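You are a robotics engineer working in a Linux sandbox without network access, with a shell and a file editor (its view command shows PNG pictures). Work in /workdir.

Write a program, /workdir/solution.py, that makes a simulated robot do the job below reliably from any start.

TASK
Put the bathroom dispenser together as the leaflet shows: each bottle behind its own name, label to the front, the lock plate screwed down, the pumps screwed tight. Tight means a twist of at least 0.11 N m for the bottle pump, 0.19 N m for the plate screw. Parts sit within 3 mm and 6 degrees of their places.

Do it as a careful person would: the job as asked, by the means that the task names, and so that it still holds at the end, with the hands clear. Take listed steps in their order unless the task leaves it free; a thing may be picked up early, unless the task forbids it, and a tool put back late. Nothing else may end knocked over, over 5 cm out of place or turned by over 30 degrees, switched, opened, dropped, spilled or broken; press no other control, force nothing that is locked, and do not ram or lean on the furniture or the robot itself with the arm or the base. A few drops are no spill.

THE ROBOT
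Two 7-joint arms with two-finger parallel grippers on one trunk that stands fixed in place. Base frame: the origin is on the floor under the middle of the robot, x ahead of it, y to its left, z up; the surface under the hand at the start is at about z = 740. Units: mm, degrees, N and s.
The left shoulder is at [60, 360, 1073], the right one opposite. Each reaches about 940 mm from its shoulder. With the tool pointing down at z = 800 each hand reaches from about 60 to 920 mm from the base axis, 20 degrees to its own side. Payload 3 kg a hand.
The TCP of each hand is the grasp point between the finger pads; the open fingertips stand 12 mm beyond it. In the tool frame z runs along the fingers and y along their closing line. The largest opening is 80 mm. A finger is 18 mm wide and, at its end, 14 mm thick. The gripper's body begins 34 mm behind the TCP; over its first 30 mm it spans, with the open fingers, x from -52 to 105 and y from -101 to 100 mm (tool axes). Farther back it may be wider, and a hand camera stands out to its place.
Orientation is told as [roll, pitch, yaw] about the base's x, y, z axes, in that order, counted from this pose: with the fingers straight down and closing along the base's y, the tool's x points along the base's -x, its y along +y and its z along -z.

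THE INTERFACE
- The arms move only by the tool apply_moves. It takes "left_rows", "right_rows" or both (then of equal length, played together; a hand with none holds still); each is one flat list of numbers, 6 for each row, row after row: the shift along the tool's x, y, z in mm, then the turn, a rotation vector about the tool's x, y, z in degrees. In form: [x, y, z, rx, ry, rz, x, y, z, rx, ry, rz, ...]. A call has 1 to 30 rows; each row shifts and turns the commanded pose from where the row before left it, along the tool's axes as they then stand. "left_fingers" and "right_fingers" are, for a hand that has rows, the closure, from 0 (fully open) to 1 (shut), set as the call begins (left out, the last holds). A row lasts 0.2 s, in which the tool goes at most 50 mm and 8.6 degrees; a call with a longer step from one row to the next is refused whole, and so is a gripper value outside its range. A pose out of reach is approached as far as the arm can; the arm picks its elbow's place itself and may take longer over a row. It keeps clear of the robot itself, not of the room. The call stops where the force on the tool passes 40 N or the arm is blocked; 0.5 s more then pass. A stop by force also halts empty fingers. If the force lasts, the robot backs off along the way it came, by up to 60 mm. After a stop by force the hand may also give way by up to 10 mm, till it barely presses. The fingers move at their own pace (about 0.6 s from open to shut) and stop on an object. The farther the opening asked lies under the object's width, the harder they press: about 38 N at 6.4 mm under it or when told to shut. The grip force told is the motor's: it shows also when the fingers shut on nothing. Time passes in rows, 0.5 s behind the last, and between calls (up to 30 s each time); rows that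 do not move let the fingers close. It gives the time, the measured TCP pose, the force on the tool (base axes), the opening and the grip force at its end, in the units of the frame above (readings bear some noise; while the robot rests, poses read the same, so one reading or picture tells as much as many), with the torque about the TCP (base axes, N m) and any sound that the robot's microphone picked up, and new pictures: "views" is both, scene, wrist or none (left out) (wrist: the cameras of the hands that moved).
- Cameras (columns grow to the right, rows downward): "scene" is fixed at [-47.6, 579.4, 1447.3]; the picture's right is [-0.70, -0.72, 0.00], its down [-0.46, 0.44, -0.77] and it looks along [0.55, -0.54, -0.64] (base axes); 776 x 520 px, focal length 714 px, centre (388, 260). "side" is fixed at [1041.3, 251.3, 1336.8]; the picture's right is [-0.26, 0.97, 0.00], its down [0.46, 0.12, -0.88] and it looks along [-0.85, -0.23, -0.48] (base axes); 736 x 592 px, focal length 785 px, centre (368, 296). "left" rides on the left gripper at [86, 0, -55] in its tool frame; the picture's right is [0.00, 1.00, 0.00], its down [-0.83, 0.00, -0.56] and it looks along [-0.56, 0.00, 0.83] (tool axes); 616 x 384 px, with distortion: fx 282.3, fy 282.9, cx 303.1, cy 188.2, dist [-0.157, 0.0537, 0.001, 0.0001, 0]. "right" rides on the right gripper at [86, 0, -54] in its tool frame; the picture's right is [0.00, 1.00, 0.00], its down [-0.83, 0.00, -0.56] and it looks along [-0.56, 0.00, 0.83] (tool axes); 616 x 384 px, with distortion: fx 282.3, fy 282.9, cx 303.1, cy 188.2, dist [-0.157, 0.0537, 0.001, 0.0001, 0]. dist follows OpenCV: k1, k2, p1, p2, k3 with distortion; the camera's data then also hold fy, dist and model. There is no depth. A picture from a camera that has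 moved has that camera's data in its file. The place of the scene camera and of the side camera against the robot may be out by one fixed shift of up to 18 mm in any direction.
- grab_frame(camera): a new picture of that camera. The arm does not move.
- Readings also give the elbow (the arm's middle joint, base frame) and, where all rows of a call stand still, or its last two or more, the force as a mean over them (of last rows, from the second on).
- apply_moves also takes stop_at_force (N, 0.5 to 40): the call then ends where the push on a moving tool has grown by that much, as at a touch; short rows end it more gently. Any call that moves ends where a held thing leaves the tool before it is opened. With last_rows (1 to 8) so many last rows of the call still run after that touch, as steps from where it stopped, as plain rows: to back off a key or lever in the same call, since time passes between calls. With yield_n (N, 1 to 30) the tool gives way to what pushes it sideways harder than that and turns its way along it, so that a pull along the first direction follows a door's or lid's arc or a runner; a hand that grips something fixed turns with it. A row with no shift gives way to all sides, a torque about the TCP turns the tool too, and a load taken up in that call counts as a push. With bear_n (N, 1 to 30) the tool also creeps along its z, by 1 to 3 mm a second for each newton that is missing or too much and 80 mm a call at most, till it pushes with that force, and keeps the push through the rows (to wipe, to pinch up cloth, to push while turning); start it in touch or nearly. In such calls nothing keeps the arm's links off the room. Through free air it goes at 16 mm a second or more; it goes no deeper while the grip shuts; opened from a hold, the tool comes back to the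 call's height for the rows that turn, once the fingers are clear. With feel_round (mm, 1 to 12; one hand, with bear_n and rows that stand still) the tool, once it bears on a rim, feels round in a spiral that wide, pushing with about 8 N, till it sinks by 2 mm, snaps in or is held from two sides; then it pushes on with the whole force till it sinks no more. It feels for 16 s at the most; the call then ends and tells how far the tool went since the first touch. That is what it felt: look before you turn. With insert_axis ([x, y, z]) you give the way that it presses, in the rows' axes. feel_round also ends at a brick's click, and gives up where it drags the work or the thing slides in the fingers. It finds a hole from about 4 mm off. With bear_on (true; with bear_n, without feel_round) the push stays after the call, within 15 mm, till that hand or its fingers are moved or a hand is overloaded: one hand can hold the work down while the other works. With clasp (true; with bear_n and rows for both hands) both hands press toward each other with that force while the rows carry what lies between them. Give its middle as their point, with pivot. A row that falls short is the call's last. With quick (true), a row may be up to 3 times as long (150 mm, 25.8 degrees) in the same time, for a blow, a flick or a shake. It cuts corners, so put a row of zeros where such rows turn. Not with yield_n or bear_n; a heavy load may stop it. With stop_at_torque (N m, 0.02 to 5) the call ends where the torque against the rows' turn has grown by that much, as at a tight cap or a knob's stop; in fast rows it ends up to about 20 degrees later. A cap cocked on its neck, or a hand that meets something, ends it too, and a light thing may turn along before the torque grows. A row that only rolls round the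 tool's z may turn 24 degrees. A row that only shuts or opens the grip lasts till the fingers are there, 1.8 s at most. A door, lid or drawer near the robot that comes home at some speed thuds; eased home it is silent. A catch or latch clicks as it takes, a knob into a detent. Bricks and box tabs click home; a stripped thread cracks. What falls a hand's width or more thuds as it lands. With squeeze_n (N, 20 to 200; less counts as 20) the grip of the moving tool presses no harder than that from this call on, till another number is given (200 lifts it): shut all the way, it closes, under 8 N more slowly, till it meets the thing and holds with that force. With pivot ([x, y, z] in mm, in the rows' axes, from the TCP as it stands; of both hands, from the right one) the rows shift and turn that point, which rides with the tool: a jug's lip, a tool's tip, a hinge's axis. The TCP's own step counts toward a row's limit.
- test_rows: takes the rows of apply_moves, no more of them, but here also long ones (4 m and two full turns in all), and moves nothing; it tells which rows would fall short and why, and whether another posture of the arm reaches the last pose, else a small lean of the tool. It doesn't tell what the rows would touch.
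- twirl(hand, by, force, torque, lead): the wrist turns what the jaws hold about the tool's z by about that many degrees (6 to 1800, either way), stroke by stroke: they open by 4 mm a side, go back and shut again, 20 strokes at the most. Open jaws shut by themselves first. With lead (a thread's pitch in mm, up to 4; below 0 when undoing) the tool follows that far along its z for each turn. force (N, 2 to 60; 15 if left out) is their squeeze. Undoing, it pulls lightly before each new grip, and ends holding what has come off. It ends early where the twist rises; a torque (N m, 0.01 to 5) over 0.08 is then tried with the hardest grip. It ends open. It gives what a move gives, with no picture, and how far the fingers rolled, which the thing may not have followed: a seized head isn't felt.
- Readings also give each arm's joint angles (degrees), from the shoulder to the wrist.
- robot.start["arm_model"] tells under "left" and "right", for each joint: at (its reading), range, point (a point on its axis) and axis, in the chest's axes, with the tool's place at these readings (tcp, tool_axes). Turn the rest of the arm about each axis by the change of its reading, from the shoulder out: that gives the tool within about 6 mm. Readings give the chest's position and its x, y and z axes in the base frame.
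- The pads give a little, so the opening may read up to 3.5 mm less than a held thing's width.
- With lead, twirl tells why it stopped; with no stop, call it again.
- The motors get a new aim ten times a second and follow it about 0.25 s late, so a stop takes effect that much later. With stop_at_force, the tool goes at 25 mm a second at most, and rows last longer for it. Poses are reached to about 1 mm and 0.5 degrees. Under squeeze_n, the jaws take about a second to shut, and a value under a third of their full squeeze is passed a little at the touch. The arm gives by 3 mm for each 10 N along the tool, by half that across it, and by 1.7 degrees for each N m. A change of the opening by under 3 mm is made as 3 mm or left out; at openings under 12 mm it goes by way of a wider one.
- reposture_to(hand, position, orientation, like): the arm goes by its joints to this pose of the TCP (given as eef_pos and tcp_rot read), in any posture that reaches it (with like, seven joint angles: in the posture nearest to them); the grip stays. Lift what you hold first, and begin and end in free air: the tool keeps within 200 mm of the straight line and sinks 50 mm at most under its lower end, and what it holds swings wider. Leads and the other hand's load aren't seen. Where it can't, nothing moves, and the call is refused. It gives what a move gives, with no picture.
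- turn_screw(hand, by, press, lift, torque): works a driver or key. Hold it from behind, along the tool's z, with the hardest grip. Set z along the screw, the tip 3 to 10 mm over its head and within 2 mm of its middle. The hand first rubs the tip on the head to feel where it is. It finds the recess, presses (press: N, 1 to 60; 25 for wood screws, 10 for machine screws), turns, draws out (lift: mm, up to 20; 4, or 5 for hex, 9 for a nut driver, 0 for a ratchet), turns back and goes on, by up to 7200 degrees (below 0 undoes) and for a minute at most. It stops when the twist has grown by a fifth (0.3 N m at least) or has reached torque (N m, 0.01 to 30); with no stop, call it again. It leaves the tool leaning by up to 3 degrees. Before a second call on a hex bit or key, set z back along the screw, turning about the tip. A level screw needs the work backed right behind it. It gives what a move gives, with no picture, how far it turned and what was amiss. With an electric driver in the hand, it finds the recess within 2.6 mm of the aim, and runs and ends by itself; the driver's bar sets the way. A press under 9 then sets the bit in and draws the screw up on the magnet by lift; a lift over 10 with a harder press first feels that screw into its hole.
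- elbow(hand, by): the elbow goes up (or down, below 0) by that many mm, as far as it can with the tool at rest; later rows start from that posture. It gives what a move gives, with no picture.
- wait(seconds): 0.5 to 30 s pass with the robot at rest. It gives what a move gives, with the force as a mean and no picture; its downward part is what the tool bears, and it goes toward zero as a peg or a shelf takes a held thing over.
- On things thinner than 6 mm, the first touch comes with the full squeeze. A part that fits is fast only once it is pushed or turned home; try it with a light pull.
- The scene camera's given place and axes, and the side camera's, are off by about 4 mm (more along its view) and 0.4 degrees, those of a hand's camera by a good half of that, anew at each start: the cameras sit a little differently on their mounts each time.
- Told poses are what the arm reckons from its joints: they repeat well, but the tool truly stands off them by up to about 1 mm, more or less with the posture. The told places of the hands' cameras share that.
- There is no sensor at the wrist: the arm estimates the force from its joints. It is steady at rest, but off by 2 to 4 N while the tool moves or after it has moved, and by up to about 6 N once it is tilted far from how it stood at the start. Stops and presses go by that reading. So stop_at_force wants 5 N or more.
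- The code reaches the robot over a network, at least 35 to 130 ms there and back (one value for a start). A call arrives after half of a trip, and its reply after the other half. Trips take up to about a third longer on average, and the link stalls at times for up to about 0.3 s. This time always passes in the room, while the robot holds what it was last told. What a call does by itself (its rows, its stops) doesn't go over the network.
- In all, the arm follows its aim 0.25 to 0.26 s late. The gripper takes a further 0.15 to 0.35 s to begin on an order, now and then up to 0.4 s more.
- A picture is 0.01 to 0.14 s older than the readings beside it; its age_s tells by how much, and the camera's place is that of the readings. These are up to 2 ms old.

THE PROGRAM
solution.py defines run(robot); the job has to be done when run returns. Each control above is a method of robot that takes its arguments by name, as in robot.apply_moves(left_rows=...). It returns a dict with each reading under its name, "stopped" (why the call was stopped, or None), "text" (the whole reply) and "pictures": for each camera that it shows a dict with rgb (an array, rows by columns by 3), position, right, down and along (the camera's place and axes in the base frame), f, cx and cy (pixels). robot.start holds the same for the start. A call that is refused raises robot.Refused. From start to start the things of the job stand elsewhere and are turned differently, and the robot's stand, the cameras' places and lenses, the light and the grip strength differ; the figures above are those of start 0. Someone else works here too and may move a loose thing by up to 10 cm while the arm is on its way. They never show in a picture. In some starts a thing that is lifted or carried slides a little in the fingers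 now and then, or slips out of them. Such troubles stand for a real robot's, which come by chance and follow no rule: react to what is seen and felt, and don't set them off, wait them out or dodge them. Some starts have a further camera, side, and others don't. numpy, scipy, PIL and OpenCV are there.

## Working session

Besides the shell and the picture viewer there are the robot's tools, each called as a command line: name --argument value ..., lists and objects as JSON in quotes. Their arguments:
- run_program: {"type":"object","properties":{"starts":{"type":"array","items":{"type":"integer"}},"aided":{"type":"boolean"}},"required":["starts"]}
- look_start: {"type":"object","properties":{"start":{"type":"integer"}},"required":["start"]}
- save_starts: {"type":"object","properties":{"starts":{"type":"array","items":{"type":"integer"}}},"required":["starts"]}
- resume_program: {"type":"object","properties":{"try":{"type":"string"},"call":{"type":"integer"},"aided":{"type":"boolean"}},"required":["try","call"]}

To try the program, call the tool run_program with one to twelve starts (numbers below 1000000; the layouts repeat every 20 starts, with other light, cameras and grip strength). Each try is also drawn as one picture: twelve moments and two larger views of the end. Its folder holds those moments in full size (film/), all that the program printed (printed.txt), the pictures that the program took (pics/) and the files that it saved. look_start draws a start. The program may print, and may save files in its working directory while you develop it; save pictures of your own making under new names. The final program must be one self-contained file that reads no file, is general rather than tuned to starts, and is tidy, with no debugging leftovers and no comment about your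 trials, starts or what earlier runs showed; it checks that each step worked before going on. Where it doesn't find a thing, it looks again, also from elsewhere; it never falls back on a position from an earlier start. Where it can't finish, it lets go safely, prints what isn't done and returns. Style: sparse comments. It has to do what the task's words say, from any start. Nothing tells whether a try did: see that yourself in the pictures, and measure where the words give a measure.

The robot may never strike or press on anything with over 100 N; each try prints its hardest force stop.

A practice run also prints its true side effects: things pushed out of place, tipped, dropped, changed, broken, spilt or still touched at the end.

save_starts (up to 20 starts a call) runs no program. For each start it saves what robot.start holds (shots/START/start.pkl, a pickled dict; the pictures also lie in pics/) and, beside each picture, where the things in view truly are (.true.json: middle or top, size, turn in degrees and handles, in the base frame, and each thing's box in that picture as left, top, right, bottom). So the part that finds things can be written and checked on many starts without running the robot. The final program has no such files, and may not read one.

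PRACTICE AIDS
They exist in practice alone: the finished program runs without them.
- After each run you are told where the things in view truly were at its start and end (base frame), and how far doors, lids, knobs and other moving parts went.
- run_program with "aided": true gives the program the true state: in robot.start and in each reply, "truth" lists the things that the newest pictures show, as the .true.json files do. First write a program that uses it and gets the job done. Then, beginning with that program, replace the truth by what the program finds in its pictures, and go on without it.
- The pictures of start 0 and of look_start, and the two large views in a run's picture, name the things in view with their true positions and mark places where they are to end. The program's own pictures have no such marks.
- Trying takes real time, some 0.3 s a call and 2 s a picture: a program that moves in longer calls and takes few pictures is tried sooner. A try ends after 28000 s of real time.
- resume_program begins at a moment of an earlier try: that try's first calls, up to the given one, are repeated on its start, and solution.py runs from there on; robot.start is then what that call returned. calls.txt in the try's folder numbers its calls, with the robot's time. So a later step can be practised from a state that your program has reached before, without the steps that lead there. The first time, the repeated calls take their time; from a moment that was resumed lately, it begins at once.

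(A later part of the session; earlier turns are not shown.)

```bash
cd /workdir; cat dev/src/e_hands.py
```

```text
# ---------------------------------------------------------------- hands in the scene

ACROSS = 270.0


@lru_cache(None)
def leaning(lean, half):
    return spin(Y * (90 + lean)) @ spin(Z * half)


class Scene:
    """The things on the board, as last seen."""

    def __init__(self):
        self.floor = TABLE_HEIGHT + BOARD_THICKNESS
        self.board = Thing(BOARD, upright((470, 0, self.floor)), "board", False)
        self.things = []
        self.fixtures = self.add(FIXTURES, "stands", self.board)
        self.leaflet = self.add(LEAFLET, "leaflet", self.board)

    def add(self, model, name, carrier=None):
        self.things.append(Thing(model, upright((0, 0, 0)), name, False, carrier))
        return self.things[-1]

    def resting(self, *but):
        return [thing for thing in self.things if thing.found and not thing.held and thing not in but]

    @property
    def ceiling(self):
        tops = [thing.corners[:, 2].max() for thing in self.resting(self.leaflet)]
        return max([self.floor + POCKET_FLOOR + BOTTLE_HEIGHT, *tops]) + 22

    def over_ground(self, points):
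        """How far the lowest point is above the board, or above the table beside it."""
        on_board = np.all(np.abs(carry(inverse(self.board.pose), points)[:, :2]) < BOARD_HALF + 8, axis=1)
        return (points[:, 2] - self.floor + BOARD_THICKNESS * ~on_board).min()

    def obstacles(self, *but):
        return Obstacles(self.resting(*but))

    def way_down(self, model, tool, obstacles):
        """The least gap round a hand on its way down to a pose."""
        gap = Obstacles.FAR * (self.over_ground(carry(tool, model.corners)) > 0)
        for height in (4, 15, 35, 70):
            if gap > 2:
                gap = min(gap, obstacles.clearance(model, drawn(tool, height)))
        return gap

    def across(self, thing, side):
        """The grasps at one station of a fallen thing."""
        roll = heading(thing.R.T @ -Z)
        if thing.model in BOTTLES.values():
            roll -= wrap(roll, 90)
        rolled = spin(Z * roll)
        for lean, half in itertools.product(side.leans, (0, 180)):
            R = rolled @ leaning(lean, half)
            p = Z * side.station - R[:, 2] * side.back
            p += thing.R[2] * max(0, 0.6 - self.over_ground(carry(compose(thing.pose, (p, R)), FINGER_ENDS)))
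            yield Grasp((p, R), side.opening, side.width, abs(lean) / 40, True)

    def grasps(self, thing):
        if thing.tipped:
            return [grasp for side in thing.model.sides for grasp in self.across(thing, side)]
        return thing.model.grasps

    def snatches(self, thing):
        """Grasps that start beside or askew of a hemmed-in thing, which the fingers then drag into line."""
        obstacles, cloud, grasps = self.obstacles(thing), carry(thing.pose, thing.model.cloud), []
        aside, ends = unit(np.cross(Z, thing.R[:, 2])), thing.model.corners[:, 2]
        for station, skew, offset in itertools.product(np.arange(ends.min(), ends.max() + 2, 6), range(-40, 41, 10), range(-30, 31, 10)):
            pivot, ghosts = thing.at(0, 0, station), []
            for share in (0.5, 1):
                S = spin(Z * skew * share)
                ghosts.append(Thing(thing.model, (pivot + share * offset * aside + S @ (thing.p - pivot), S @ thing.R)))
            if all(obstacles.clearance(thing.model, raised(ghost.pose, 5)) > 0 for ghost in ghosts) or not (skew or offset):
                for grasp in self.across(ghosts[1], Side(station, 0, 0, (0, 20, -20, 40, -40), 4)):
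                    tool = compose(ghosts[1].pose, grasp.pose)
                    local = carry(inverse(tool), cloud)
                    opening = 10 * int(np.abs(local[np.abs(local[:, 0]) < 14, 1]).max(initial=0) / 5 + 2)
                    cost = grasp.cost + abs(skew) / 40 + abs(offset) / 40 + (station > ends.max() - 20) + (station < ends.min() + 5)
                    if opening <= 80:
                        grasps.append(grasp._replace(opening=opening, cost=cost, start=compose(inverse(thing.pose), tool)))
        return grasps

    def centred(self, thing, grasp, obstacles):
        """A snatch, begun a little to one side where the hand has more room."""
        (p, R), model, itself = grip_on(thing, grasp), gripper(grasp.opening), Obstacles([thing])
        nudges = sorted(itertools.product((-4, -2, 0, 2, 4), repeat=3), key=norm)
        tool = max(((p + (x, y, 0), spin(Z * 1.2 * yaw) @ R) for x, y, yaw in nudges),
                   key=lambda tool: min(10, self.way_down(model, tool, obstacles), 3 * itself.clearance(model, tool)))
        return grasp._replace(start=compose(inverse(thing.pose), tool))

    def refit(self, thing, views):
        """Fits a thing in the ways that it can have moved where it is, with no more play than it needs."""
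        plays, frame = [FLAT if thing.fallen else thing.model.standing], LEVEL
        if thing.held:
            plays = thing.model.in_hand if views[0].lens is thing.carrier.lens else [IN_OTHER_HAND]
            frame = thing.carrier.pose[1]
        start, best = thing.pose, None
        for play in plays:
            thing.pose = start
            match = fit(thing, views, self.resting(), play, frame)
            if best is None or match > best[0] + 0.1:
                best = match, thing.pose
        thing.match, thing.pose = best
        return thing.match

    def shows(self, thing, views):
        """Whether the views show a thing about where it should be. If so, its pose is refined."""
        before = thing.pose
        if self.refit(thing, views) < GOOD_MATCH:
            thing.pose = before
        return thing.match >= GOOD_MATCH


class Obstacles:
    FAR = 30.0

    def __init__(self, things):
        self.cloud = np.vstack([np.zeros((0, 3))] + [carry(thing.pose, thing.model.cloud) for thing in things])

    def clearance(self, model, pose):
        """The gap round a model at a pose."""
        local, gap = carry(inverse(pose), self.cloud), self.FAR
        local = local[np.all((local > model.corners.min(0) - gap) & (local < model.corners.max(0) + gap), axis=1)]
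        for solid in model.solids:
            near = np.all((local > solid.corners.min(0) - gap) & (local < solid.corners.max(0) + gap), axis=1)
            gap = solid.distance(local[near]).min(initial=gap)
            if gap < 0:
                break
        return gap


def grip_on(thing, grasp):
    """The tool's pose as the fingers begin to shut."""
    return compose(thing.pose, grasp.start or grasp.pose)


class Hand(Arm):
    """An arm with its camera and its load, which keeps clear of the scene."""

    def __init__(self, link, name, scene):
        super().__init__(link, name)
        self.scene, self.other = scene, None
        self.lens = Lens(link.now["pictures"][name], self.pose)
        self.load, self.grasp = None, None

    @property
    def body(self):
        return Thing(gripper(round(self.width)), self.pose)

    def parts(self, tool):
        """The hand and its load with the tool at a pose."""
        load = [Thing(self.load.model, compose(tool, self.load.local))] if self.load else []
        return [Thing(gripper(round(self.width)), tool), *load]

    def above(self, pose, extra=0.0):
        """The pose, raised till hand and load are over everything on the board."""
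        lowest = min(part.corners[:, 2].min() for part in self.parts(pose))
        return raised(pose, max(0, self.scene.ceiling + extra - lowest))

    def reach(self, pose, opening=None):
        """Up, across and down to a pose. The way across rises where it nears the leaflet."""
        leaflet = Obstacles([self.scene.leaflet] * self.scene.leaflet.found)
        for extra in range(0, 161, 20):
            start, goal = self.above(self.aim, extra), self.above(pose, extra)
            way = self.path(start, goal, self.read("joint angles")[6], 40, 20)[0]
            parts = [part for tool in way for part in self.parts(tool)]
            if all(part.corners[:, 2].min() > self.scene.ceiling - 8 and leaflet.clearance(part.model, part.pose) > 8
                   for part in parts):
                break
        goals = [start] * (norm(start[0] - self.aim[0]) > 2) + [goal] + [pose] * (norm(goal[0] - pose[0]) > 0.1)
        if opening is not None and abs(opening - self.width) > 3:
            self.go(*goals[:1])
            self.go(*goals[1:] or goals, opening=opening)
        else:
            self.go(*goals)
        self.feel_load()

    def park(self):
        """Makes room for the other hand. A load stays over the board."""
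        if self.load:
            spot = np.maximum(self.scene.board.at(-30, self.side * 250, 0), (420, -np.inf, 0))
            pose = self.above((spot, self.aim[1]))
        else:
            pose = vec(400, self.side * 540, 1090), pointing(0)
        if norm(pose[0] - self.aim[0]) > 15:
            self.reach(pose, None if self.load else 80)

    def ease(self, poses, grasps, obstacles):
        """What it costs to come down to each pose, open for its grasp; infinite where that can't be done."""
        costs, fair = np.full(len(poses), np.inf), {}
        for i, ((p, R), grasp) in enumerate(zip(poses, grasps)):
            if self.side * p[1] > -ACROSS and R[2, 2] < 0.3:
                gap = self.scene.way_down(gripper(grasp.opening), (p, R), obstacles)
                if gap > 2:
                    fair[i] = ramp(-self.side * p[1], 0, ACROSS) + 4 * ramp(-gap, -10, -2)
        if fair:
            ends, top = [poses[i] for i in fair], self.scene.ceiling + 110
            rooms = self.room(ends + [(at_height(p, max(p[2] + 30, top)), R) for p, R in ends]).reshape(2, -1).min(0)
            costs[list(fair)] = np.where(rooms > 3, list(fair.values()) + 1.5 * ramp(-rooms, -18, -3), np.inf)
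        return costs

    # looking

    def in_the_way(self, tool):
        moving = {self.other.body: self.other.pose}
        if self.other.load:
            moving[self.other.load] = self.other.load.pose
        if self.load:
            moving[self.load] = compose(tool, self.load.local)
        return moving

    def view(self):
        self.play([STILL], views="wrist")
        return View(self.link.now["pictures"][self.name], self.lens, self.pose, self.width, self.in_the_way(self.pose))

    def viewpoint(self, at, distance, yaw, pitch=0.0, aside=0.0):
        R = pointing(yaw, pitch)
        ray = R @ spin(Y * -25) @ spin(X * aside) @ Z
        p = at - ray * distance - R @ self.lens.mount[0]
        return p + ray * (self.above((p, R))[0][2] - p[2]) / ray[2], R

    def look_at(self, points, subject=None, unlike=(), facing=None, distances=(200, 290), pitches=(0, 18, -14)):
        """A view of the points, from the nearest place that shows most of them from a new side."""
        centre, others = points.mean(0), self.scene.resting()
        leans = [(0, 0), (0, 30), (0, -30)] if self.load else [(pitch, 0) for pitch in pitches]
        poses = [self.viewpoint(centre, distance, yaw, *lean)
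                 for distance in distances for yaw in range(0, 360, 30) for lean in leans]
        leaflet = Obstacles([self.scene.leaflet] * self.scene.leaflet.found)
        here, wrist = self.aim[0], self.read("joint angles")[6]
        options = []
        for pose, room in zip(poses, self.room(poses)):
            if room > 8 and self.side * pose[0][1] > -ACROSS:
                sight = Sight(self.lens, pose, self.width, self.in_the_way(pose))
                side = unit(sight.eye[0] - centre)
                cost = norm(pose[0] - here) / 3000 + abs(self.wrist_angle(*pose) - wrist) / 2000
                cost += norm(sight.eye[0] - centre) / 1000 + ramp(-room, -28, -8) / 4
                cost += max([ramp(side @ unit(view.eye[0] - centre), 0.7, 1) / 2 for view in unlike], default=0)
                cost += 0 if facing is None else ramp(-side @ facing, -0.55, -0.2)
                options.append((cost, sight))
        best, chosen = np.inf, None
        for cost, sight in sorted(options, key=lambda option: option[0]):
            if cost < best and all(leaflet.clearance(part.model, part.pose) > 20 for part in self.parts(sight.hand.pose)):
                cost += 1 - sight.sees(points, others, subject).mean()
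                if cost < best:
                    best, chosen = cost, sight.hand.pose
        if chosen is None:
            raise Trouble(f"the {self.name} hand can't look there")
        self.reach(chosen)
        return self.view()

    def check(self, thing, view=None):
        """Refines a thing's pose from where the hand is, if it shows from there."""
        view = view or self.view()
        in_view = view.sees(thing.marks, self.scene.resting(), thing).mean() > 0.3
        if in_view and not self.scene.shows(thing, [view]):
            raise Trouble(f"the {thing.name} is not where it was")

    # handling

    def feel_load(self):
        if self.load and self.width < 0.5 * self.grasp.width:
            thing = self.load
            self.leave(None)
            thing.found = False
            raise Trouble(f"the {thing.name} slipped out of the fingers")

    def find_load(self):
        """Finds the load again where it has slid in the fingers."""
        thing, views = self.load, [self.view()]
        (p, R), best = thing.local, (self.scene.refit(thing, views), thing.local)
        for x, z, tilt in itertools.product((0, -6, 6), (0, -6, 6, 12), (0, -8, 8, -16, 16, -26, 26)):
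            if best[0] < SURE_MATCH:
                thing.local = spin(Y * tilt) @ p + (x, 0, z), spin(Y * tilt) @ R
                match = fit(thing, views, self.scene.resting(), SLID, self.pose[1])
                best = (match, thing.local) if match > best[0] + 0.05 else best
        thing.match, thing.local = best

    def retreat(self):
        """Leaves whatever it was at, into free air, in the usual posture."""
        self.play([STILL] * 3)
        if self.load and self.width < 0.5 * self.grasp.width:
            self.load.found = False
            self.leave(None)
        elif not self.load:
            self.grip(min(80, self.width + 18))
            meeting = self.other.load and norm(self.other.pose[0] - self.pose[0]) < 220
            self.play(self.rows([backed(self.aim, 100 if meeting else 20)], 8.0))
        self.play(self.rows([self.above(self.aim, 30)], 15.0))
        if abs(self.read("joint angles")[2] - self.seed(*self.aim)[2]) > 60:
            self.unwind(*self.above(self.aim, 100))

    def close_on(self, thing, grasp):
        off = self.pose[1].T @ (grip_on(thing, grasp)[0] - self.pose[0])
        width = self.grip(0, thing.model.squeeze)
        if not (3 < width < grasp.opening - 5 if grasp.start else grasp.width - 4.5 < width < grasp.width + 2):
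            self.grip(grasp.opening)
            raise Trouble(f"the {thing.name} was not gripped well")
        p, R = inverse(grasp.pose)
        thing.carrier, thing.local = self, (p + off * (1, 0, 1), R)
        self.load, self.grasp = thing, grasp._replace(width=grasp.width or width)

    def pick(self, thing, grasp):
        def over():
            return drawn(grip_on(thing, grasp), drop)

        drop = thing.corners[:, 2].max() + 24 - grip_on(thing, grasp)[0][2]
        self.reach(self.above(over()), grasp.opening)
        self.check(thing)
        self.go(over())
        self.check(thing)
        self.settle(over())
        if self.sink(grip_on(thing, grasp)) and self.pose[0][2] > grip_on(thing, grasp)[0][2] + 1.5:
            raise Trouble(f"the fingers met something on their way to the {thing.name}")
        self.close_on(thing, grasp)
        self.shift(Z * 20, step=8.0)
        self.go(self.above(self.aim), step=30.0)
        self.feel_load()

    def holding_at(self, pose):
        """The tool's pose that puts the load at this pose."""
        return compose(pose, inverse(self.load.local))

    def easiest(self, seats):
        """The seat that the load is most easily put on."""
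        poses = [self.holding_at(seat.pose) for seat in seats]
        costs = self.ease(poses, [self.grasp] * len(poses), self.scene.obstacles())
        if not np.isfinite(costs.min()):
            raise Trouble(f"the {self.name} hand can't put the {self.load.name} in its place")
        return seats[np.argmin(costs + [norm(rotvec_of(R.T @ self.aim[1])) / 1000 for _, R in poses])]

    def hover(self, seat, height):
        """Brings the load over a seat, looking at the load and at what it is to go on."""
        self.other.park()
        self.reach(self.above(self.holding_at(seat.pose)))
        for _ in range(2):
            view = self.view()
            self.check(self.load, view)
            if seat.carrier in self.scene.things:
                self.check(seat.carrier, view)
            self.settle(raised(self.holding_at(seat.pose), height), self.load.local[0])

    def lower(self, pose, force=8.0):
        """Lowers the load till it rests. Returns how far it stays above the pose."""
        tool = self.holding_at(pose)
        if self.aim[0][2] < tool[0][2] + 16 or not self.sink(raised(tool, 4), force):
            self.sink(raised(tool, -3), force, 1.5)
        self.feel_load()
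        return self.load.p[2] - pose[0][2]

    def lower_in(self, pose, slack=2.0):
        """Lowers the load into its place, feeling round for the opening where it stands on a rim."""
        gap, before = self.lower(pose), np.inf
        while slack < gap < before - 2:
            self.play([STILL] * 2, bear_n=6, feel_round=3, insert_axis=(self.aim[1].T @ -Z).tolist())
            before, gap = gap, self.lower((at_height(self.load.p, pose[0][2]), self.load.R))
        if gap > slack:
            raise Trouble(f"the {self.load.name} stays {gap:.0f} mm above its place")

    def leave(self, onto):
        self.load.pass_to(onto)
        self.load = None

    def withdraw(self, opening):
        self.grip(opening)
        self.go(backed(self.aim, 20), step=8.0)
        self.go(self.above(self.aim))

    def put_in(self, seat, height, slack=2.0):
        self.hover(seat, height)
        self.lower_in(seat.pose, slack)
        self.leave(seat.carrier)
        self.withdraw(self.grasp.opening)
```

```bash
cd /workdir; cat dev/src/f_finder.py dev/src/dbg.py
```

```text
# ---------------------------------------------------------------- finding things

class Finder:
    """Knows the parts of the job, and finds them with the hands' cameras."""

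    def __init__(self, link):
        self.scene = scene = Scene()
        self.hands = self.right, self.left = Hand(link, "right", scene), Hand(link, "left", scene)
        self.left.other, self.right.other = self.right, self.left
        self.board = scene.board
        self.holder, self.plate = scene.add(HOLDER, "holder"), scene.add(PLATE, "lock plate")
        self.driver = scene.add(DRIVER, "screwdriver")
        self.bottles = [scene.add(model, f"{name} bottle") for name, model in BOTTLES.items()]
        self.screws = [scene.add(SCREW, "screw") for _ in POSTS]
        self.pumps = [scene.add(PUMP, "pump") for _ in POCKETS]
        self.pocket, self.labelled = {}, set()

    def survey(self):
        for hand in self.hands:
            hand.park()
        self.find_board()
        for hand, zones in ((self.right, [(-220, self.pumps)]),
                            (self.left, [(230, self.bottles), (70, [self.driver, *self.screws])])):
            self.calibrate(hand)
            views = []
            for y, things in zones:
                centre = self.board.at(0, y, 0)
                views += self.scan(hand, centre)
                for thing in things:
                    thing.pose = upright(centre)
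                    self.spot(thing, views, centre, (160, 190))
            for bottle in self.bottles:
                if bottle.found and not bottle.lies and self.scene.refit(bottle, views) > GOOD_MATCH:
                    self.judge_label(bottle, views)
        self.read_tags()

    def overview(self, hand, at):
        hand.other.park()
        hand.reach(hand.viewpoint(at, 470, 0, 22))
        return hand.view()

    def find_board(self):
        for hand, y in ((self.right, -80), (self.left, 120), (self.right, -250), (self.left, -40)):
            centre = vec(480, y, self.scene.floor)
            views = [self.overview(hand, centre)]
            if self.spot(self.board, views, centre, (220, 260)):
                self.scene.fixtures.found = self.scene.leaflet.found = True
                if all(self.spot(thing, views, self.board.p, (150, 340)) for thing in (self.holder, self.plate)):
                    return
        raise Trouble("the board with the holder and the plate was not found")

    def calibrate(self, hand):
        """Corrects the camera's mount from views of the plate from opposite sides."""
        for _ in range(3):
            views = [self.overview(hand, self.plate.p)]
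            if self.scene.refit(self.plate, views) < GOOD_MATCH / 2:
                self.spot(self.plate, views, self.board.p, (150, 340))
            for yaw in (0, -170 * hand.side):
                hand.reach(hand.viewpoint(self.plate.at(20, 0, 10), 240, yaw))
                views.append(hand.view())
            height = self.plate.p[2]
            if fit(self.plate, views, self.scene.resting(), FLAT + vec(0, 0, 5, 0, 0, 0), LEVEL,
                   (8, 6, 4, 3, 2, 2, 2), hand.lens) > GOOD_MATCH:
                rise = (self.plate.p[2] - height) * (1 if hand is self.right else 0.5)
                self.plate.pose = at_height(self.plate.p, height), self.plate.R
                self.scene.floor += rise
                for thing in (self.board, *self.scene.things):
                    if not thing.carrier:
                        thing.pose = thing.p + Z * rise, thing.R
                for thing in (self.board, self.holder):
                    self.scene.refit(thing, views)
                return
            hand.lens.error = np.zeros(6)
        raise Trouble(f"the {hand.name} camera did not show the plate clearly")

    def read_tags(self):
        """Gives each bottle the pocket whose name tag has its colour."""
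        tags = {y: carry(self.holder.pose, NAME_TAG + (-0.5, y, 0)) for y in POCKETS}
        hand = self.looker(self.holder.p)
        views = [hand.look_at(np.vstack(list(tags.values())), self.holder, facing=-self.holder.R[:, 0])]
        share = {(bottle, y): share_of(bottle.model.solids[0].colour, tags[y], views).mean()
                 for bottle in self.bottles for y in POCKETS}
        order = max(itertools.permutations(POCKETS), key=lambda ys: sum(share[pair] for pair in zip(self.bottles, ys)))
        self.pocket = dict(zip(self.bottles, order))

    def looker(self, point):
        """The hand that is to look at a point. The other one makes room."""
        hand = min(self.hands, key=lambda h: norm(point - h.shoulder) + 250 * bool(h.load) + 0.2 * norm(point - h.aim[0]))
        hand.other.park()
        return hand

    def scan(self, hand, centre):
        area = centre + lattice(np.linspace(-120, 120, 5), np.linspace(-100, 100, 5), 15)
        views = []
        for _ in range(3):
            views.append(hand.look_at(area, unlike=views, distances=(280, 330)))
        return views

    def seats(self, thing):
        """The places made for a thing."""
        if thing in self.pumps:
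            seats = [self.board.seat(*at, STAND_HEIGHT + PUMP_STANDING) for at in STANDS]
            return seats + [bottle.seat(0, 0, BOTTLE_HEIGHT + PUMP_LOOSE) for bottle in self.bottles
                            if bottle.carrier is self.holder]
        if thing in self.screws:
            seats = [self.board.seat(*at, BLOCK_HEIGHT + SCREW_HEAD) for at in SCREW_HOLES]
            return seats + [self.plate.seat(0, y, PLATE_THICKNESS + SCREW_LOOSE) for y in POSTS if self.plate.carrier is self.holder]
        if thing in self.bottles:
            return [self.holder.seat(0, y, POCKET_FLOOR) for y in POCKETS]
        return [self.holder.seat(0, 0, POST_HEIGHT)] if thing is self.plate else []

    def is_free(self, place, thing):
        """Whether no other thing of this kind is at the place."""
        return not any(other.model is thing.model and norm(other.p - place.p) < 9 for other in self.scene.resting(thing))

    def can_rest(self, thing, others):
        """Whether a loose thing's pose is borne by something, and not inside anything."""
        above = self.scene.over_ground(thing.corners)
        borne = above < 4 or Obstacles(others).clearance(thing.model, thing.pose) < 5
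        return borne and above > -14 and not any(other.contains(thing.marks, 3) for other in others)

    def spot(self, thing, views, centre, half=(160, 140), tumbled=False):
        """Searches the views for a thing: in its seats, on the board, perhaps askew. Returns whether it shows."""
        best = GOOD_MATCH, thing.carrier, thing.local
        thing.found = False
        self.labelled.discard(thing)
        others = [other for other in self.scene.resting() if not other.rides_on(thing)]
        look = partial(search, thing.model, views=views, centre=at_height(centre, self.scene.floor), half=half, others=others)

        def guesses():
            yield [(seat.carrier, seat.pose) for seat in self.seats(thing) if np.all(np.abs(seat.p - centre)[:2] < half)], False
            for rank in zip(*look(thing.model.stances)):
                yield [(None, pose) for _, pose in rank], False
            if tumbled:
                ranked = sorted(itertools.chain(*look(thing.model.tumbles, fineness=30)), key=lambda entry: -entry[0])
                yield [(None, pose) for _, pose in ranked[:24]], True

        for poses, askew in guesses():
            for thing.carrier, pose in poses:
                thing.pose = pose
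                if askew:
                    match = fit(thing, views, others, ASKEW, reaches=(10, 8, 6, 4, 3, 2, 2)) - 0.1
                else:
                    match = self.scene.refit(thing, views)
                if match > best[0] and self.is_free(thing, thing) and (thing.carrier or self.can_rest(thing, others)):
                    best, thing.found = (match, thing.carrier, thing.local), True
            if best[0] > SURE_MATCH:
                break
        thing.match, thing.carrier, thing.local = best
        return thing.found

    def confirm(self, thing, hand=None):
        """Looks at a thing where it should be. Returns whether it is there."""
        hand = hand or self.looker(thing.p)
        return self.scene.shows(thing, [hand.look_at(thing.marks, thing)])

    def find(self, thing):
        if thing.held or thing.found and self.confirm(thing):
            return
        thing.found = False
        zones = sorted((self.board.at(0, y, 0) for y in (-220, 0, 220)), key=lambda zone: norm(zone - thing.p))
        for centre in [at_height(thing.middle, self.scene.floor), *zones]:
            if self.spot(thing, self.scan(self.looker(centre), centre), centre, tumbled=thing is not self.holder) and self.confirm(thing):
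                return
        thing.found = False
        raise Trouble(f"the {thing.name} was not found")

    def read_nozzle(self, pump):
        """Looks down on a standing pump. Returns how far it is turned from where it was thought to point."""
        hand, views = self.looker(pump.p), []
        for _ in range(2):
            views.append(hand.look_at(ring(pump.at(0, 0, 25), 28), pump, views, distances=(180,), pitches=(12, 5)))
        if not self.scene.shows(pump, views):
            raise Trouble("the pump is not where it was")
        nozzles = [Thing(NOZZLE, (pump.p, spin(Z * yaw))) for yaw in range(0, 360, 4)]
        for nozzle in nozzles:
            fit(nozzle, views, (), vec(0, 0, 0, 0, 0, 2), reaches=(2, 2))
        before, pump.pose = pump.yaw, max(nozzles, key=lambda nozzle: nozzle.match).pose
        return wrap(pump.yaw - before)

    def faces(self, bottle, views):
        """For each side of a bottle that the views show, how much print it bears."""
        found = {}
        for yaw, view in itertools.product(SIDES, views):
            pose = compose(bottle.pose, upright((0, 0, 0), yaw))
            points = carry(pose, LABEL)
            few = points[::4, ::4].reshape(-1, 3)
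            facing = unit(few.mean(0) - view.eye[0]) @ pose[1][:, 0]
            if facing > 0.3 and view.sees(few, self.scene.resting(), bottle).mean() > 0.9:
                found[yaw] = max(found.get(yaw, 0), lettering(view, points))
        return found

    def judge_label(self, bottle, views):
        """Turns a bottle's frame so that the label is on its -x side, if the views tell. Returns the unseen sides."""
        faces = self.faces(bottle, views)
        unseen = [yaw for yaw in SIDES if yaw not in faces]
        printed = max(faces.values(), default=0) > PRINTED
        if printed or len(unseen) <= 1:
            yaw = max(faces, key=faces.get) if printed or not unseen else unseen[0]
            bottle.pose = compose(bottle.pose, upright((0, 0, 0), yaw))
            self.labelled.add(bottle)
        return unseen

    def look_at_side(self, bottle, yaw):
        pose = compose(bottle.pose, upright((0, 0, 0), yaw))
        points = carry(pose, LABEL[::6, ::6].reshape(-1, 3))
        return self.looker(bottle.p).look_at(points, bottle, facing=-pose[1][:, 0])

    def read_label(self, bottle):
        views, unseen = [], SIDES
        for yaw in sorted(SIDES, key=lambda yaw: abs(wrap(bottle.yaw + yaw - 180))):
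            if bottle not in self.labelled and yaw in unseen:
                views.append(self.look_at_side(bottle, yaw))
                unseen = self.judge_label(bottle, views)
        if bottle not in self.labelled:
            bottle.pose = compose(bottle.pose, upright((0, 0, 0), unseen[0]))
            self.labelled.add(bottle)


import pickle, builtins, time as _time, os, traceback
np.set_printoptions(suppress=True, precision=1, linewidth=220)
_print = builtins.print
DBG = dict(link=None, truth={}, n=0, job=None, quiet=0)
def log(*a):
    with open("log.txt", "a") as f: _print("%4.0f" % DBG["t"] if "t" in DBG else "", *a, file=f)
def print(*a):
    log("PRINT", *a); _print(*a)
_call = Link.call
def _logged(self, control, **a):
    DBG["link"] = self; DBG["calls"] = DBG.get("calls", 0) + 1
    r = _call(self, control, **a); DBG["t"] = r["time"]
    for l in r["text"].split("\n"):
        if l and not l.startswith(("time", "left_", "right_", "chest", "left joints", "right joints", "stops so far")) and "picture" not in l: log("   >>", l[:130])
    if r.get("pictures") and r.get("truth"): DBG["truth"] = r["truth"]
    return r
Link.call = _logged
TNAME = {"board": "board", "holder": "holder", "lock plate": "lock plate", "screwdriver": "driver", "screw": "plate screw", "pump": "pump"}
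def vs_truth(t):
    key = TNAME.get(t.name, t.name.split()[0])
    c = t.middle if t.name != "board" else t.p
    T = [q for q in DBG["truth"] if key in q["name"]]
    if not T: return ""
    q = min(T, key=lambda q: norm(vec(*q["centre"]) - c)); e = c - q["centre"]
    if t.name == "board": e[2] = 0
    return "| err %5.1f %5.1f %5.1f tyaw %d tilt %d" % (*e, wrap(q["yaw"] + 90), q["tilt"])
def tilt_of(t): return np.degrees(np.arccos(np.clip(t.R[2, 2], -1, 1)))
_fit = fit
def fit(thing, views, *a, **k):
    p0, R0 = thing.pose
    m = _fit(thing, views, *a, **k)
    if not thing.name: return m
    log("  fit %-10s m%.2f v%s" % (thing.name[:10], m, ",".join(str(getattr(v, "n", "?")) for v in views)), thing.p, "yaw %.1f tilt %.1f" % (heading(thing.R[:, 2]) if thing.lies else thing.yaw, tilt_of(thing)), "d", thing.p - p0, "%.1f" % norm(rotvec_of(thing.R @ R0.T)), "HELD" if thing.held else "", vs_truth(thing))
    with open("fits.pkl", "ab") as f: pickle.dump(dict(views=[v.n for v in views], name=thing.name, before=(p0, R0), after=thing.pose, match=m, held=thing.carrier.name if thing.held else None, error=views[0].lens.error, t=DBG.get("t"),
        others=[(o.name, o.pose) for o in DBG["job"].scene.resting(thing)], truth=DBG["truth"]), f)
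    return m
_view = Hand.view
def _v(self):
    v = _view(self); DBG["n"] += 1; v.n = DBG["n"]; pic = dict(self.link.now["pictures"][self.name])
    cv2.imwrite("v%03d.png" % v.n, pic.pop("rgb")[:, :, ::-1])
    pickle.dump(dict(pic=pic, arm=self.name, tool=self.pose, width=self.width, mount=self.lens.mount, wood=self.lens.wood, error=self.lens.error, truth=self.link.now.get("truth"), other=(self.other.pose, self.other.width),
        loads=[(h.load.name, h.load.pose) for h in (self, self.other) if h.load]), open("v%03d.pkl" % v.n, "wb"))
    log(" view", v.n, self.name, self.pose[0], self.read("tcp_rot"), "q", np.round(self.read("joint angles")).astype(int), "elb", np.round(self.read("elbow")).astype(int))
    return v
Hand.view = _v
def st(arm, tag=""):
    log(tag, arm.name[0], arm.pose[0], arm.read("tcp_rot"), "F", arm.read("wrist_force"), "Tz", arm.read("torque")[2], "w", arm.width)
def traced(cls, *names, state=False):
    for name in names:
        def wrap_(f, name=name):
            def g(self, *a, **k):
                if not state: log("#", name, *[getattr(x, "name", "") for x in a], "call", DBG.get("calls"))
                r = f(self, *a, **k)
                if state: st(self, "  %s -> %s" % (name, np.round(r, 1) if isinstance(r, float) else r))
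                return r
            return g
        if hasattr(cls, name): setattr(cls, name, wrap_(getattr(cls, name)))
_init = Finder.__init__
def _i(self, link):
    DBG["job"] = self; _init(self, link)
Finder.__init__ = _i
_faces = Finder.faces
def _f(self, b, views):
    r = _faces(self, b, views); log("  faces", b.name, "yaw %.0f" % b.yaw, {k: round(v, 2) for k, v in r.items()}, vs_truth(b)); return r
Finder.faces = _f
traced(Finder, "survey", "calibrate", "find", "spot", "read_label", "read_tags")
traced(Hand, "pick", "hover", "withdraw")
traced(Hand, "close_on", "lower", state=True)
traced(Arm, "sink", "settle", state=True)
traced(Mover, "hand_over", "set_down", "fetch", "shift", "stand_up", "put_aside")
traced(Job, "seat_bottle", "lay_plate", "take_plate", "take_driver", "return_driver", "start_screw", "tighten_screw", "set_pump", "tighten_pump")
def describe(thing, g):
    p, R = grip_on(thing, g); s = "yaw %.0f" % swing_twist(R)[1]
    if g.rough: s += " z%.0f lean%.0f open%.0f" % (g.pose[0][2], np.degrees(np.arcsin(-g.pose[1][2, 2])), g.opening)
    if g.start: s += " skew%.0f off%.0f" % (norm(rotvec_of(g.start[1] @ g.pose[1].T)), norm(g.start[0] - g.pose[0]))
    return s
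_plan = Mover.plan
def _p(self, thing, *a, **k):
    t0 = _time.process_time(); r = _plan(self, thing, *a, **k)
    if len(a) > 1: return r
    log("  plan", thing.name, r and ("%.2f" % r.cost, r.hand.name, describe(thing, r.grasp)), "%.1fs" % (_time.process_time() - t0)); return r
Mover.plan = _p

import io, base64
def _shared():
    d = {k: v for k, v in globals().items() if isinstance(v, (type, Model)) and getattr(v, "__module__", None) == Job.__module__ or isinstance(v, Model)}
    d.update({"B" + k: v for k, v in BOTTLES.items()}); return d
def checkpoint(job, name):
    log("=====", name, "call", DBG.get("calls"))
    ids = {id(v): k for k, v in _shared().items()}; link = job.left.link; ids[id(link.robot)] = "robot"; ids[id(link.now)] = "now"
    class P(pickle.Pickler):
        def persistent_id(self, o): return ids.get(id(o))
    with open("state%03d.pkl" % DBG.get("calls", 0), "wb") as f: P(f).dump((job, DBG["n"], DBG.get("calls", 0)))
def restore(robot, blob):
    d = dict(_shared(), robot=robot, now=robot.start)
    class U(pickle.Unpickler):
        def persistent_load(self, k): return d[k]
    job, DBG["n"], DBG["calls"] = U(io.BytesIO(base64.b64decode(blob))).load(); DBG["job"] = job
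    return job
STATE = None
def make_job(robot):
    return restore(robot, STATE) if STATE else Job(Link(robot))

# fault injection: DROPS = [(name, nth pick, travel mm)]
DROPS = []
_picks = Counter()
_close_on = Hand.close_on
def _co(self, thing, grasp):
    _close_on(self, thing, grasp)
    kind = thing.name.split()[-1]; _picks[kind] += 1
    DBG["drop" + self.name] = next((d for k, n, d in DROPS if k == kind and n == _picks[kind]), None)
Hand.close_on = _co
_play = Arm.play
def _pl(self, rows, opening=None, **options):
    left = DBG.get("drop" + self.name)
    if left is None or not self.load or options: return _play(self, rows, opening, **options)
    run = np.cumsum([norm(r[:3]) for r in rows])
    if run[-1] < left:
        DBG["drop" + self.name] = left - run[-1]; return _play(self, rows, opening, **options)
    k = int(np.searchsorted(run, left)); DBG["drop" + self.name] = None
    if k > 1: _play(self, rows[:k - 1], opening)
    log("INJECT drop", self.load.name, self.load.middle)
    _play(self, (rows[max(k - 1, 0):] + [STILL] * 4)[:4], min(80, self.width + 14))
    _play(self, [STILL] * 4); _play(self, [STILL], 0); self.aim, self.aim_known = self.pose, False
    return "the held thing left the tool (injected)"
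Arm.play = _pl
```

```bash
cd /workdir; sed -n 1,290p dev/src/g_job.py
```

```text
# ---------------------------------------------------------------- moving things

APPROACH = 130.0
STEEP = 58.0
Plan = namedtuple("Plan", "cost hand grasp")


def anything(hand, grasp):
    return 0.0


def turned(seat):
    """A seat for a round thing, at all yaws."""
    return [Thing(None, compose(seat.local, upright((0, 0, 0), yaw)), carrier=seat.carrier) for yaw in range(0, 360, 30)]


def room_between(given, taken):
    """The gap between two hands while a thing passes from one grasp to the other."""
    shapes = [Thing(gripper(round(opening)), backed(given.pose, back))
              for opening, back in ((given.width, 0), (given.opening, 0), (given.opening, 40))]
    obstacles = Obstacles(shapes)
    return min(obstacles.clearance(gripper(taken.opening), backed(taken.pose, back)) for back in (0, 30, 60))


class Mover(Finder):
    """Chooses hands and grasps, and takes things up. A purpose tells what it costs to go on with a hand and a grasp."""

    def to_seats(self, thing, seats, tilt=None, only=None):
        """With a tilt, rough grasps will do too, as long as the hand ends up leaning no more than that."""
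        obstacles = self.scene.obstacles(thing)

        def purpose(hand, grasp):
            if only not in (None, hand) or grasp.rough and not tilt:
                return np.inf
            poses = [compose(seat.pose, grasp.pose) for seat in seats]
            poses = [pose for pose in poses if -pose[1][2, 2] > np.cos(np.radians(tilt or 90))]
            return hand.ease(poses, [grasp] * len(poses), obstacles).min(initial=np.inf)

        return purpose

    def to_hands(self, wanted):
        def purpose(hand, grasp):
            gap = max((room_between(grasp, end) for end in wanted.get(hand.other, ())), default=0)
            return 3 * ramp(-gap, -12, -4) if gap > 4 else np.inf

        return purpose

    def plan(self, thing, purpose, start=None, grasps=None):
        """The easiest hand and grasp for a purpose, or None."""
        ghost, obstacles = Thing(thing.model, start or thing.pose), self.scene.obstacles(thing)
        grasps = [grasp for grasp in grasps or self.scene.grasps(ghost) if -grip_on(ghost, grasp)[1][2, 2] > 0.5]
        tools, itself, best = [grip_on(ghost, grasp) for grasp in grasps], Obstacles([ghost]), Plan(np.inf, None, None)
        for hand in self.hands:
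            if not hand.load:
                costs = hand.ease(tools, grasps, obstacles) + [grasp.cost for grasp in grasps]
                for i in np.argsort(costs):
                    if costs[i] < best.cost and itself.clearance(gripper(grasps[i].opening), tools[i]) > 1:
                        best = min(best, Plan(costs[i] + purpose(hand, grasps[i]), hand, grasps[i]), key=lambda plan: plan.cost)
        return best if best.hand else None

    def take(self, thing, plan):
        if not plan:
            raise Trouble(f"no hand can get at the {thing.name}")
        plan.hand.other.park()
        plan.hand.pick(thing, plan.grasp)
        return plan.hand

    def free_spots(self, thing, lying):
        """Groups of seats on open parts of the board, the nearest and roomiest first."""
        model, obstacles = thing.model, self.scene.obstacles(thing)
        tall = obstacles.cloud[obstacles.cloud[:, 2] > self.scene.floor + 45]
        stances = [(tilt, height) for tilt, height, _ in model.stances
                   if (tilt[2, 2] < 0.7) == lying and height + (model.corners @ tilt[2]).min() < 3]
        spots = carry(self.board.pose, lattice(np.linspace(-90, 90, 5), np.arange(-270, 271, 45), 0))

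        def remoteness(spot):
            return norm((spot - thing.middle)[:2]) - 8 * min(120, np.linalg.norm((tall - spot)[:, :2], axis=1).min())

        for spot in sorted(spots, key=remoteness):
            turns = [(spin(Z * yaw) @ self.board.R @ tilt, height) for yaw in range(0, 360, 45) for tilt, height in stances]
            seats = [Thing(model, (at_height(spot - R @ model.middle, self.scene.floor + height), R)) for R, height in turns]
            seats = [seat for seat in seats if np.all(np.abs(carry(inverse(self.board.pose), seat.corners)[:, :2]) < BOARD_HALF)
                     and obstacles.clearance(model, raised(seat.pose, 10)) > 8]
            if seats:
                yield seats

    def set_down(self, hand, seats):
        thing, seat = hand.load, hand.easiest(seats)
        if seat.carrier:
            return hand.put_in(seat, 15 - thing.model.corners[:, 2].min(), 4)
        hand.other.park()
        hand.reach(raised(hand.holding_at(seat.pose), 25))
        hand.lower(seat.pose)
        hand.leave(None)
        thing.pose, thing.found = seat.pose, not seat.lies
        hand.withdraw(min(80, hand.width + 18))

    def put_aside(self, hand):
        """Leaves a hand's load where it is safe."""
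        thing = hand.load
        holes = [turned(seat) for seat in self.seats(thing) if thing in self.pumps + self.screws and self.is_free(seat, thing)]
        for stops in itertools.chain(holes, self.free_spots(thing, False), self.free_spots(thing, True)):
            if np.isfinite(self.to_seats(thing, stops, STEEP)(hand, hand.grasp)):
                return self.set_down(hand, stops)
        raise Trouble(f"there is no room to put the {thing.name} down")

    def stand_up(self, thing, stops):
        self.set_down(self.fetch(thing, self.to_seats(thing, stops, STEEP)), stops)
        self.find(thing)

    def rough_grasps(self, thing):
        """The most promising ways to get hold of a thing at all."""
        grasps = self.scene.grasps(thing) + (self.scene.snatches(thing) if thing.tipped else [])
        obstacles, tools = self.scene.obstacles(thing), [grip_on(thing, grasp) for grasp in grasps]
        costs = np.min([hand.ease(tools, grasps, obstacles) for hand in self.hands], axis=0) + [grasp.cost for grasp in grasps]
        grasps = [grasps[i] for i in np.argsort(costs)[:50] if np.isfinite(costs[i])]
        return [self.scene.centred(thing, grasp, obstacles) if grasp.start else grasp for grasp in grasps]

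    def shift(self, thing, purpose):
        """Moves a thing to where it can be taken up for a purpose."""
        grasps, options = self.rough_grasps(thing), []
        for stops in itertools.islice(self.free_spots(thing, thing.tipped), 14 if grasps else 0):
            for stop in stops:
                onward = self.plan(thing, purpose, stop.pose)
                if onward:
                    options.append((onward.cost + norm(stop.p - thing.p) / 300, stop))
        best = None
        for cost, stop in sorted(options, key=lambda option: option[0]):
            plan = (not best or cost < best[0] - 2) and self.plan(thing, self.to_seats(thing, [stop], STEEP), grasps=grasps)
            if plan and (not best or cost + plan.cost < best[0]):
                best = cost + plan.cost, plan, stop
        if best:
            self.set_down(self.take(thing, best[1]), [best[2]])
            self.find(thing)

    def fetch(self, thing, purpose):
        """Takes a thing up for a purpose, first moving it to a better place if need be."""
        if thing.held:
            if np.isfinite(purpose(thing.carrier, thing.carrier.grasp)):
                return thing.carrier
            self.put_aside(thing.carrier)
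            self.find(thing)
        plan = self.plan(thing, purpose)
        if not plan:
            self.shift(thing, purpose)
            plan = self.plan(thing, purpose)
        return self.take(thing, plan)

    def meetings(self, thing, grips):
        """Poses of a thing in mid-air for two hands at these poses in its frame, the easiest first."""
        axes = [grips[hand][1][:, 2] for hand in self.hands]
        middle = np.mean([grips[hand][0] for hand in self.hands], axis=0)
        level = Rotation.align_vectors([(0, 1, -1), (0, -1, -1)], axes)[0].as_matrix()
        poses = []
        for x, y, yaw, lean in itertools.product((380, 430, 480), (-60, 0, 60), (0, 25, -25), (0, 15, -15)):
            R = spin(Z * yaw) @ spin(X * lean) @ level
            pose = vec(x, y, 0) - R @ middle, R
            parts = [Thing(thing.model, pose)] + [Thing(gripper(80), compose(pose, grips[hand])) for hand in self.hands]
            poses.append((pose[0] + Z * (self.scene.ceiling + 10 - min(part.corners[:, 2].min() for part in parts)), R))
        rooms = [hand.room([backed(compose(pose, grips[hand]), back) for pose in poses])
                 for hand in self.hands for back in (0, APPROACH)]
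        leaflet = Obstacles([self.scene.leaflet])
        for room, pose in sorted(zip(np.min(rooms, axis=0), poses), key=lambda pair: -pair[0]):
            if room > 5 and all(leaflet.clearance(gripper(80), compose(pose, grip)) > 20 for grip in grips.values()):
                yield room, pose

    def hand_over(self, thing, grasps):
        """Passes a held thing to the other hand, which takes it by one of the grasps."""
        giver, taker = thing.carrier, thing.carrier.other
        held = inverse(thing.local)
        options = []
        for grasp in grasps:
            gap = room_between(giver.grasp._replace(pose=held), grasp)
            for room, pose in itertools.islice(self.meetings(thing, {giver: held, taker: grasp.pose}), int(gap > 3)):
                options.append((min(room, 25) + min(gap, 15) - 5 * grasp.cost, grasp, pose))
        if not options:
            raise Trouble(f"the {thing.name} can't be passed to the {taker.name} hand")
        _, grasp, pose = max(options, key=lambda option: option[0])

        def before(back):
            return backed(compose(thing.pose, grasp.pose), back)

        taker.park()
        giver.reach(giver.holding_at(pose))
        taker.reach(before(APPROACH), grasp.opening)
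        for back in (60, 0):
            taker.check(thing)
            if taker.sink(before(back)):
                raise Trouble(f"the fingers met something on their way to the {thing.name}")
        taker.close_on(thing, grasp)
        giver.load = None
        giver.grip(giver.grasp.opening)
        giver.go(backed(giver.aim, APPROACH), step=20.0)
        giver.park()
        taker.feel_load()


# ---------------------------------------------------------------- the job

TRIES = 6
STROKE = 186.5
SCREW_TWIST, PUMP_TWIST = 0.28, 0.17


def turn_since(before, after):
    """How far the tool has turned clockwise, seen from above."""
    return wrap(swing_twist(before)[1] - swing_twist(after)[1] - 90) + 90


def seat_over(points, z):
    """The pose whose y axis runs from the last point to the first."""
    return upright(at_height(np.mean(points, axis=0), z), heading(points[0] - points[-1]) - 90)


class Job(Mover):

    def __init__(self, link):
        super().__init__(link)
        self.done = set()
        self.screw_in, self.pump_on, self.to_turn = {}, {}, {}
        self.driver_home, self.driver_side = None, None

    def seat_bottle(self, bottle):
        seat = self.holder.seat(0, self.pocket[bottle], POCKET_FLOOR)
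        self.find(bottle)
        if bottle.fallen:
            self.stand_up(bottle, [stop for stops in itertools.islice(self.free_spots(bottle, False), 4) for stop in stops])
        if not bottle.held:
            self.read_label(bottle)
        hand = self.fetch(bottle, self.to_seats(bottle, [seat]))
        hand.other.park()
        if not self.confirm(self.holder, hand):
            self.find(self.holder)
        hand.put_in(seat, POCKET_RIM - POCKET_FLOOR + 10)
        view = self.look_at_side(bottle, 0)
        if not self.scene.shows(bottle, [view]):
            raise Trouble(f"the {bottle.name} does not stand in its pocket")
        bottle.pose = seat.pose
        if self.faces(bottle, [view]).get(0, 1) < PRINTED / 2:
            self.labelled.discard(bottle)
            raise Trouble(f"the {bottle.name} does not show its label")
        self.done.add(bottle)

    def plate_seats(self):
        return [self.holder.seat(0, 0, POST_HEIGHT, yaw=yaw) for yaw in (0, 180)]

    def take_plate(self):
        self.find(self.plate)
        only = None if self.done.issuperset(self.bottles) else self.right
        self.fetch(self.plate, self.to_seats(self.plate, self.plate_seats(), only=only))

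    def measure_tops(self):
        """Locates the holder by its posts. Returns the middles of the necks, in the holder's frame."""
        def tops():
            return ([self.holder.at(0, y, POST_HEIGHT) for y in POSTS],
                    [self.holder.at(0, y, POCKET_FLOOR + BOTTLE_HEIGHT) for y in POCKETS])

        self.find(self.holder)
        hand = self.plate.carrier.other
        hand.other.park()
        view = hand.look_at(np.vstack(tops()), self.holder, distances=(200, 240))
        hand.check(self.holder, view)
        self.holder.pose = seat_over([centre_of(POST_TOP, top, view, "post") for top in tops()[0]], self.holder.p[2])
        return carry(inverse(self.holder.pose), [centre_of(MOUTH, top, view, "neck") for top in tops()[1]])

    def lay_plate(self):
        hand, necks = self.plate.carrier, self.measure_tops()
        log("  necks", *necks)
        seat = hand.easiest(self.plate_seats())
        over_necks = Thing(None, compose(seat_over(necks, POST_HEIGHT), (0 * Z, seat.local[1])), carrier=self.holder)
        height = necks[0][2] - POST_HEIGHT
        hand.hover(over_necks, height + 6)
        for _ in range(3):
            view = hand.view()
            hand.check(self.plate, view)
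            view.moving.clear()
            guess = min(carry(self.holder.pose, necks), key=lambda neck: norm(neck - view.eye[0]))
            error = centre_of(MOUTH, guess, view, "neck") - guess
            self.holder.pose = self.holder.p + error, self.holder.R
            hand.settle(raised(hand.holding_at(over_necks.pose), height + 6), self.plate.local[0])
            if norm(error) < 1.5:
                break
        hand.lower_in(raised(over_necks.pose, height - 10))
        hand.lower_in(seat.pose, 7)
        hand.leave(self.holder)
        hand.withdraw(hand.grasp.opening)
        self.plate.pose = seat.pose
        if not self.confirm(self.plate):
```

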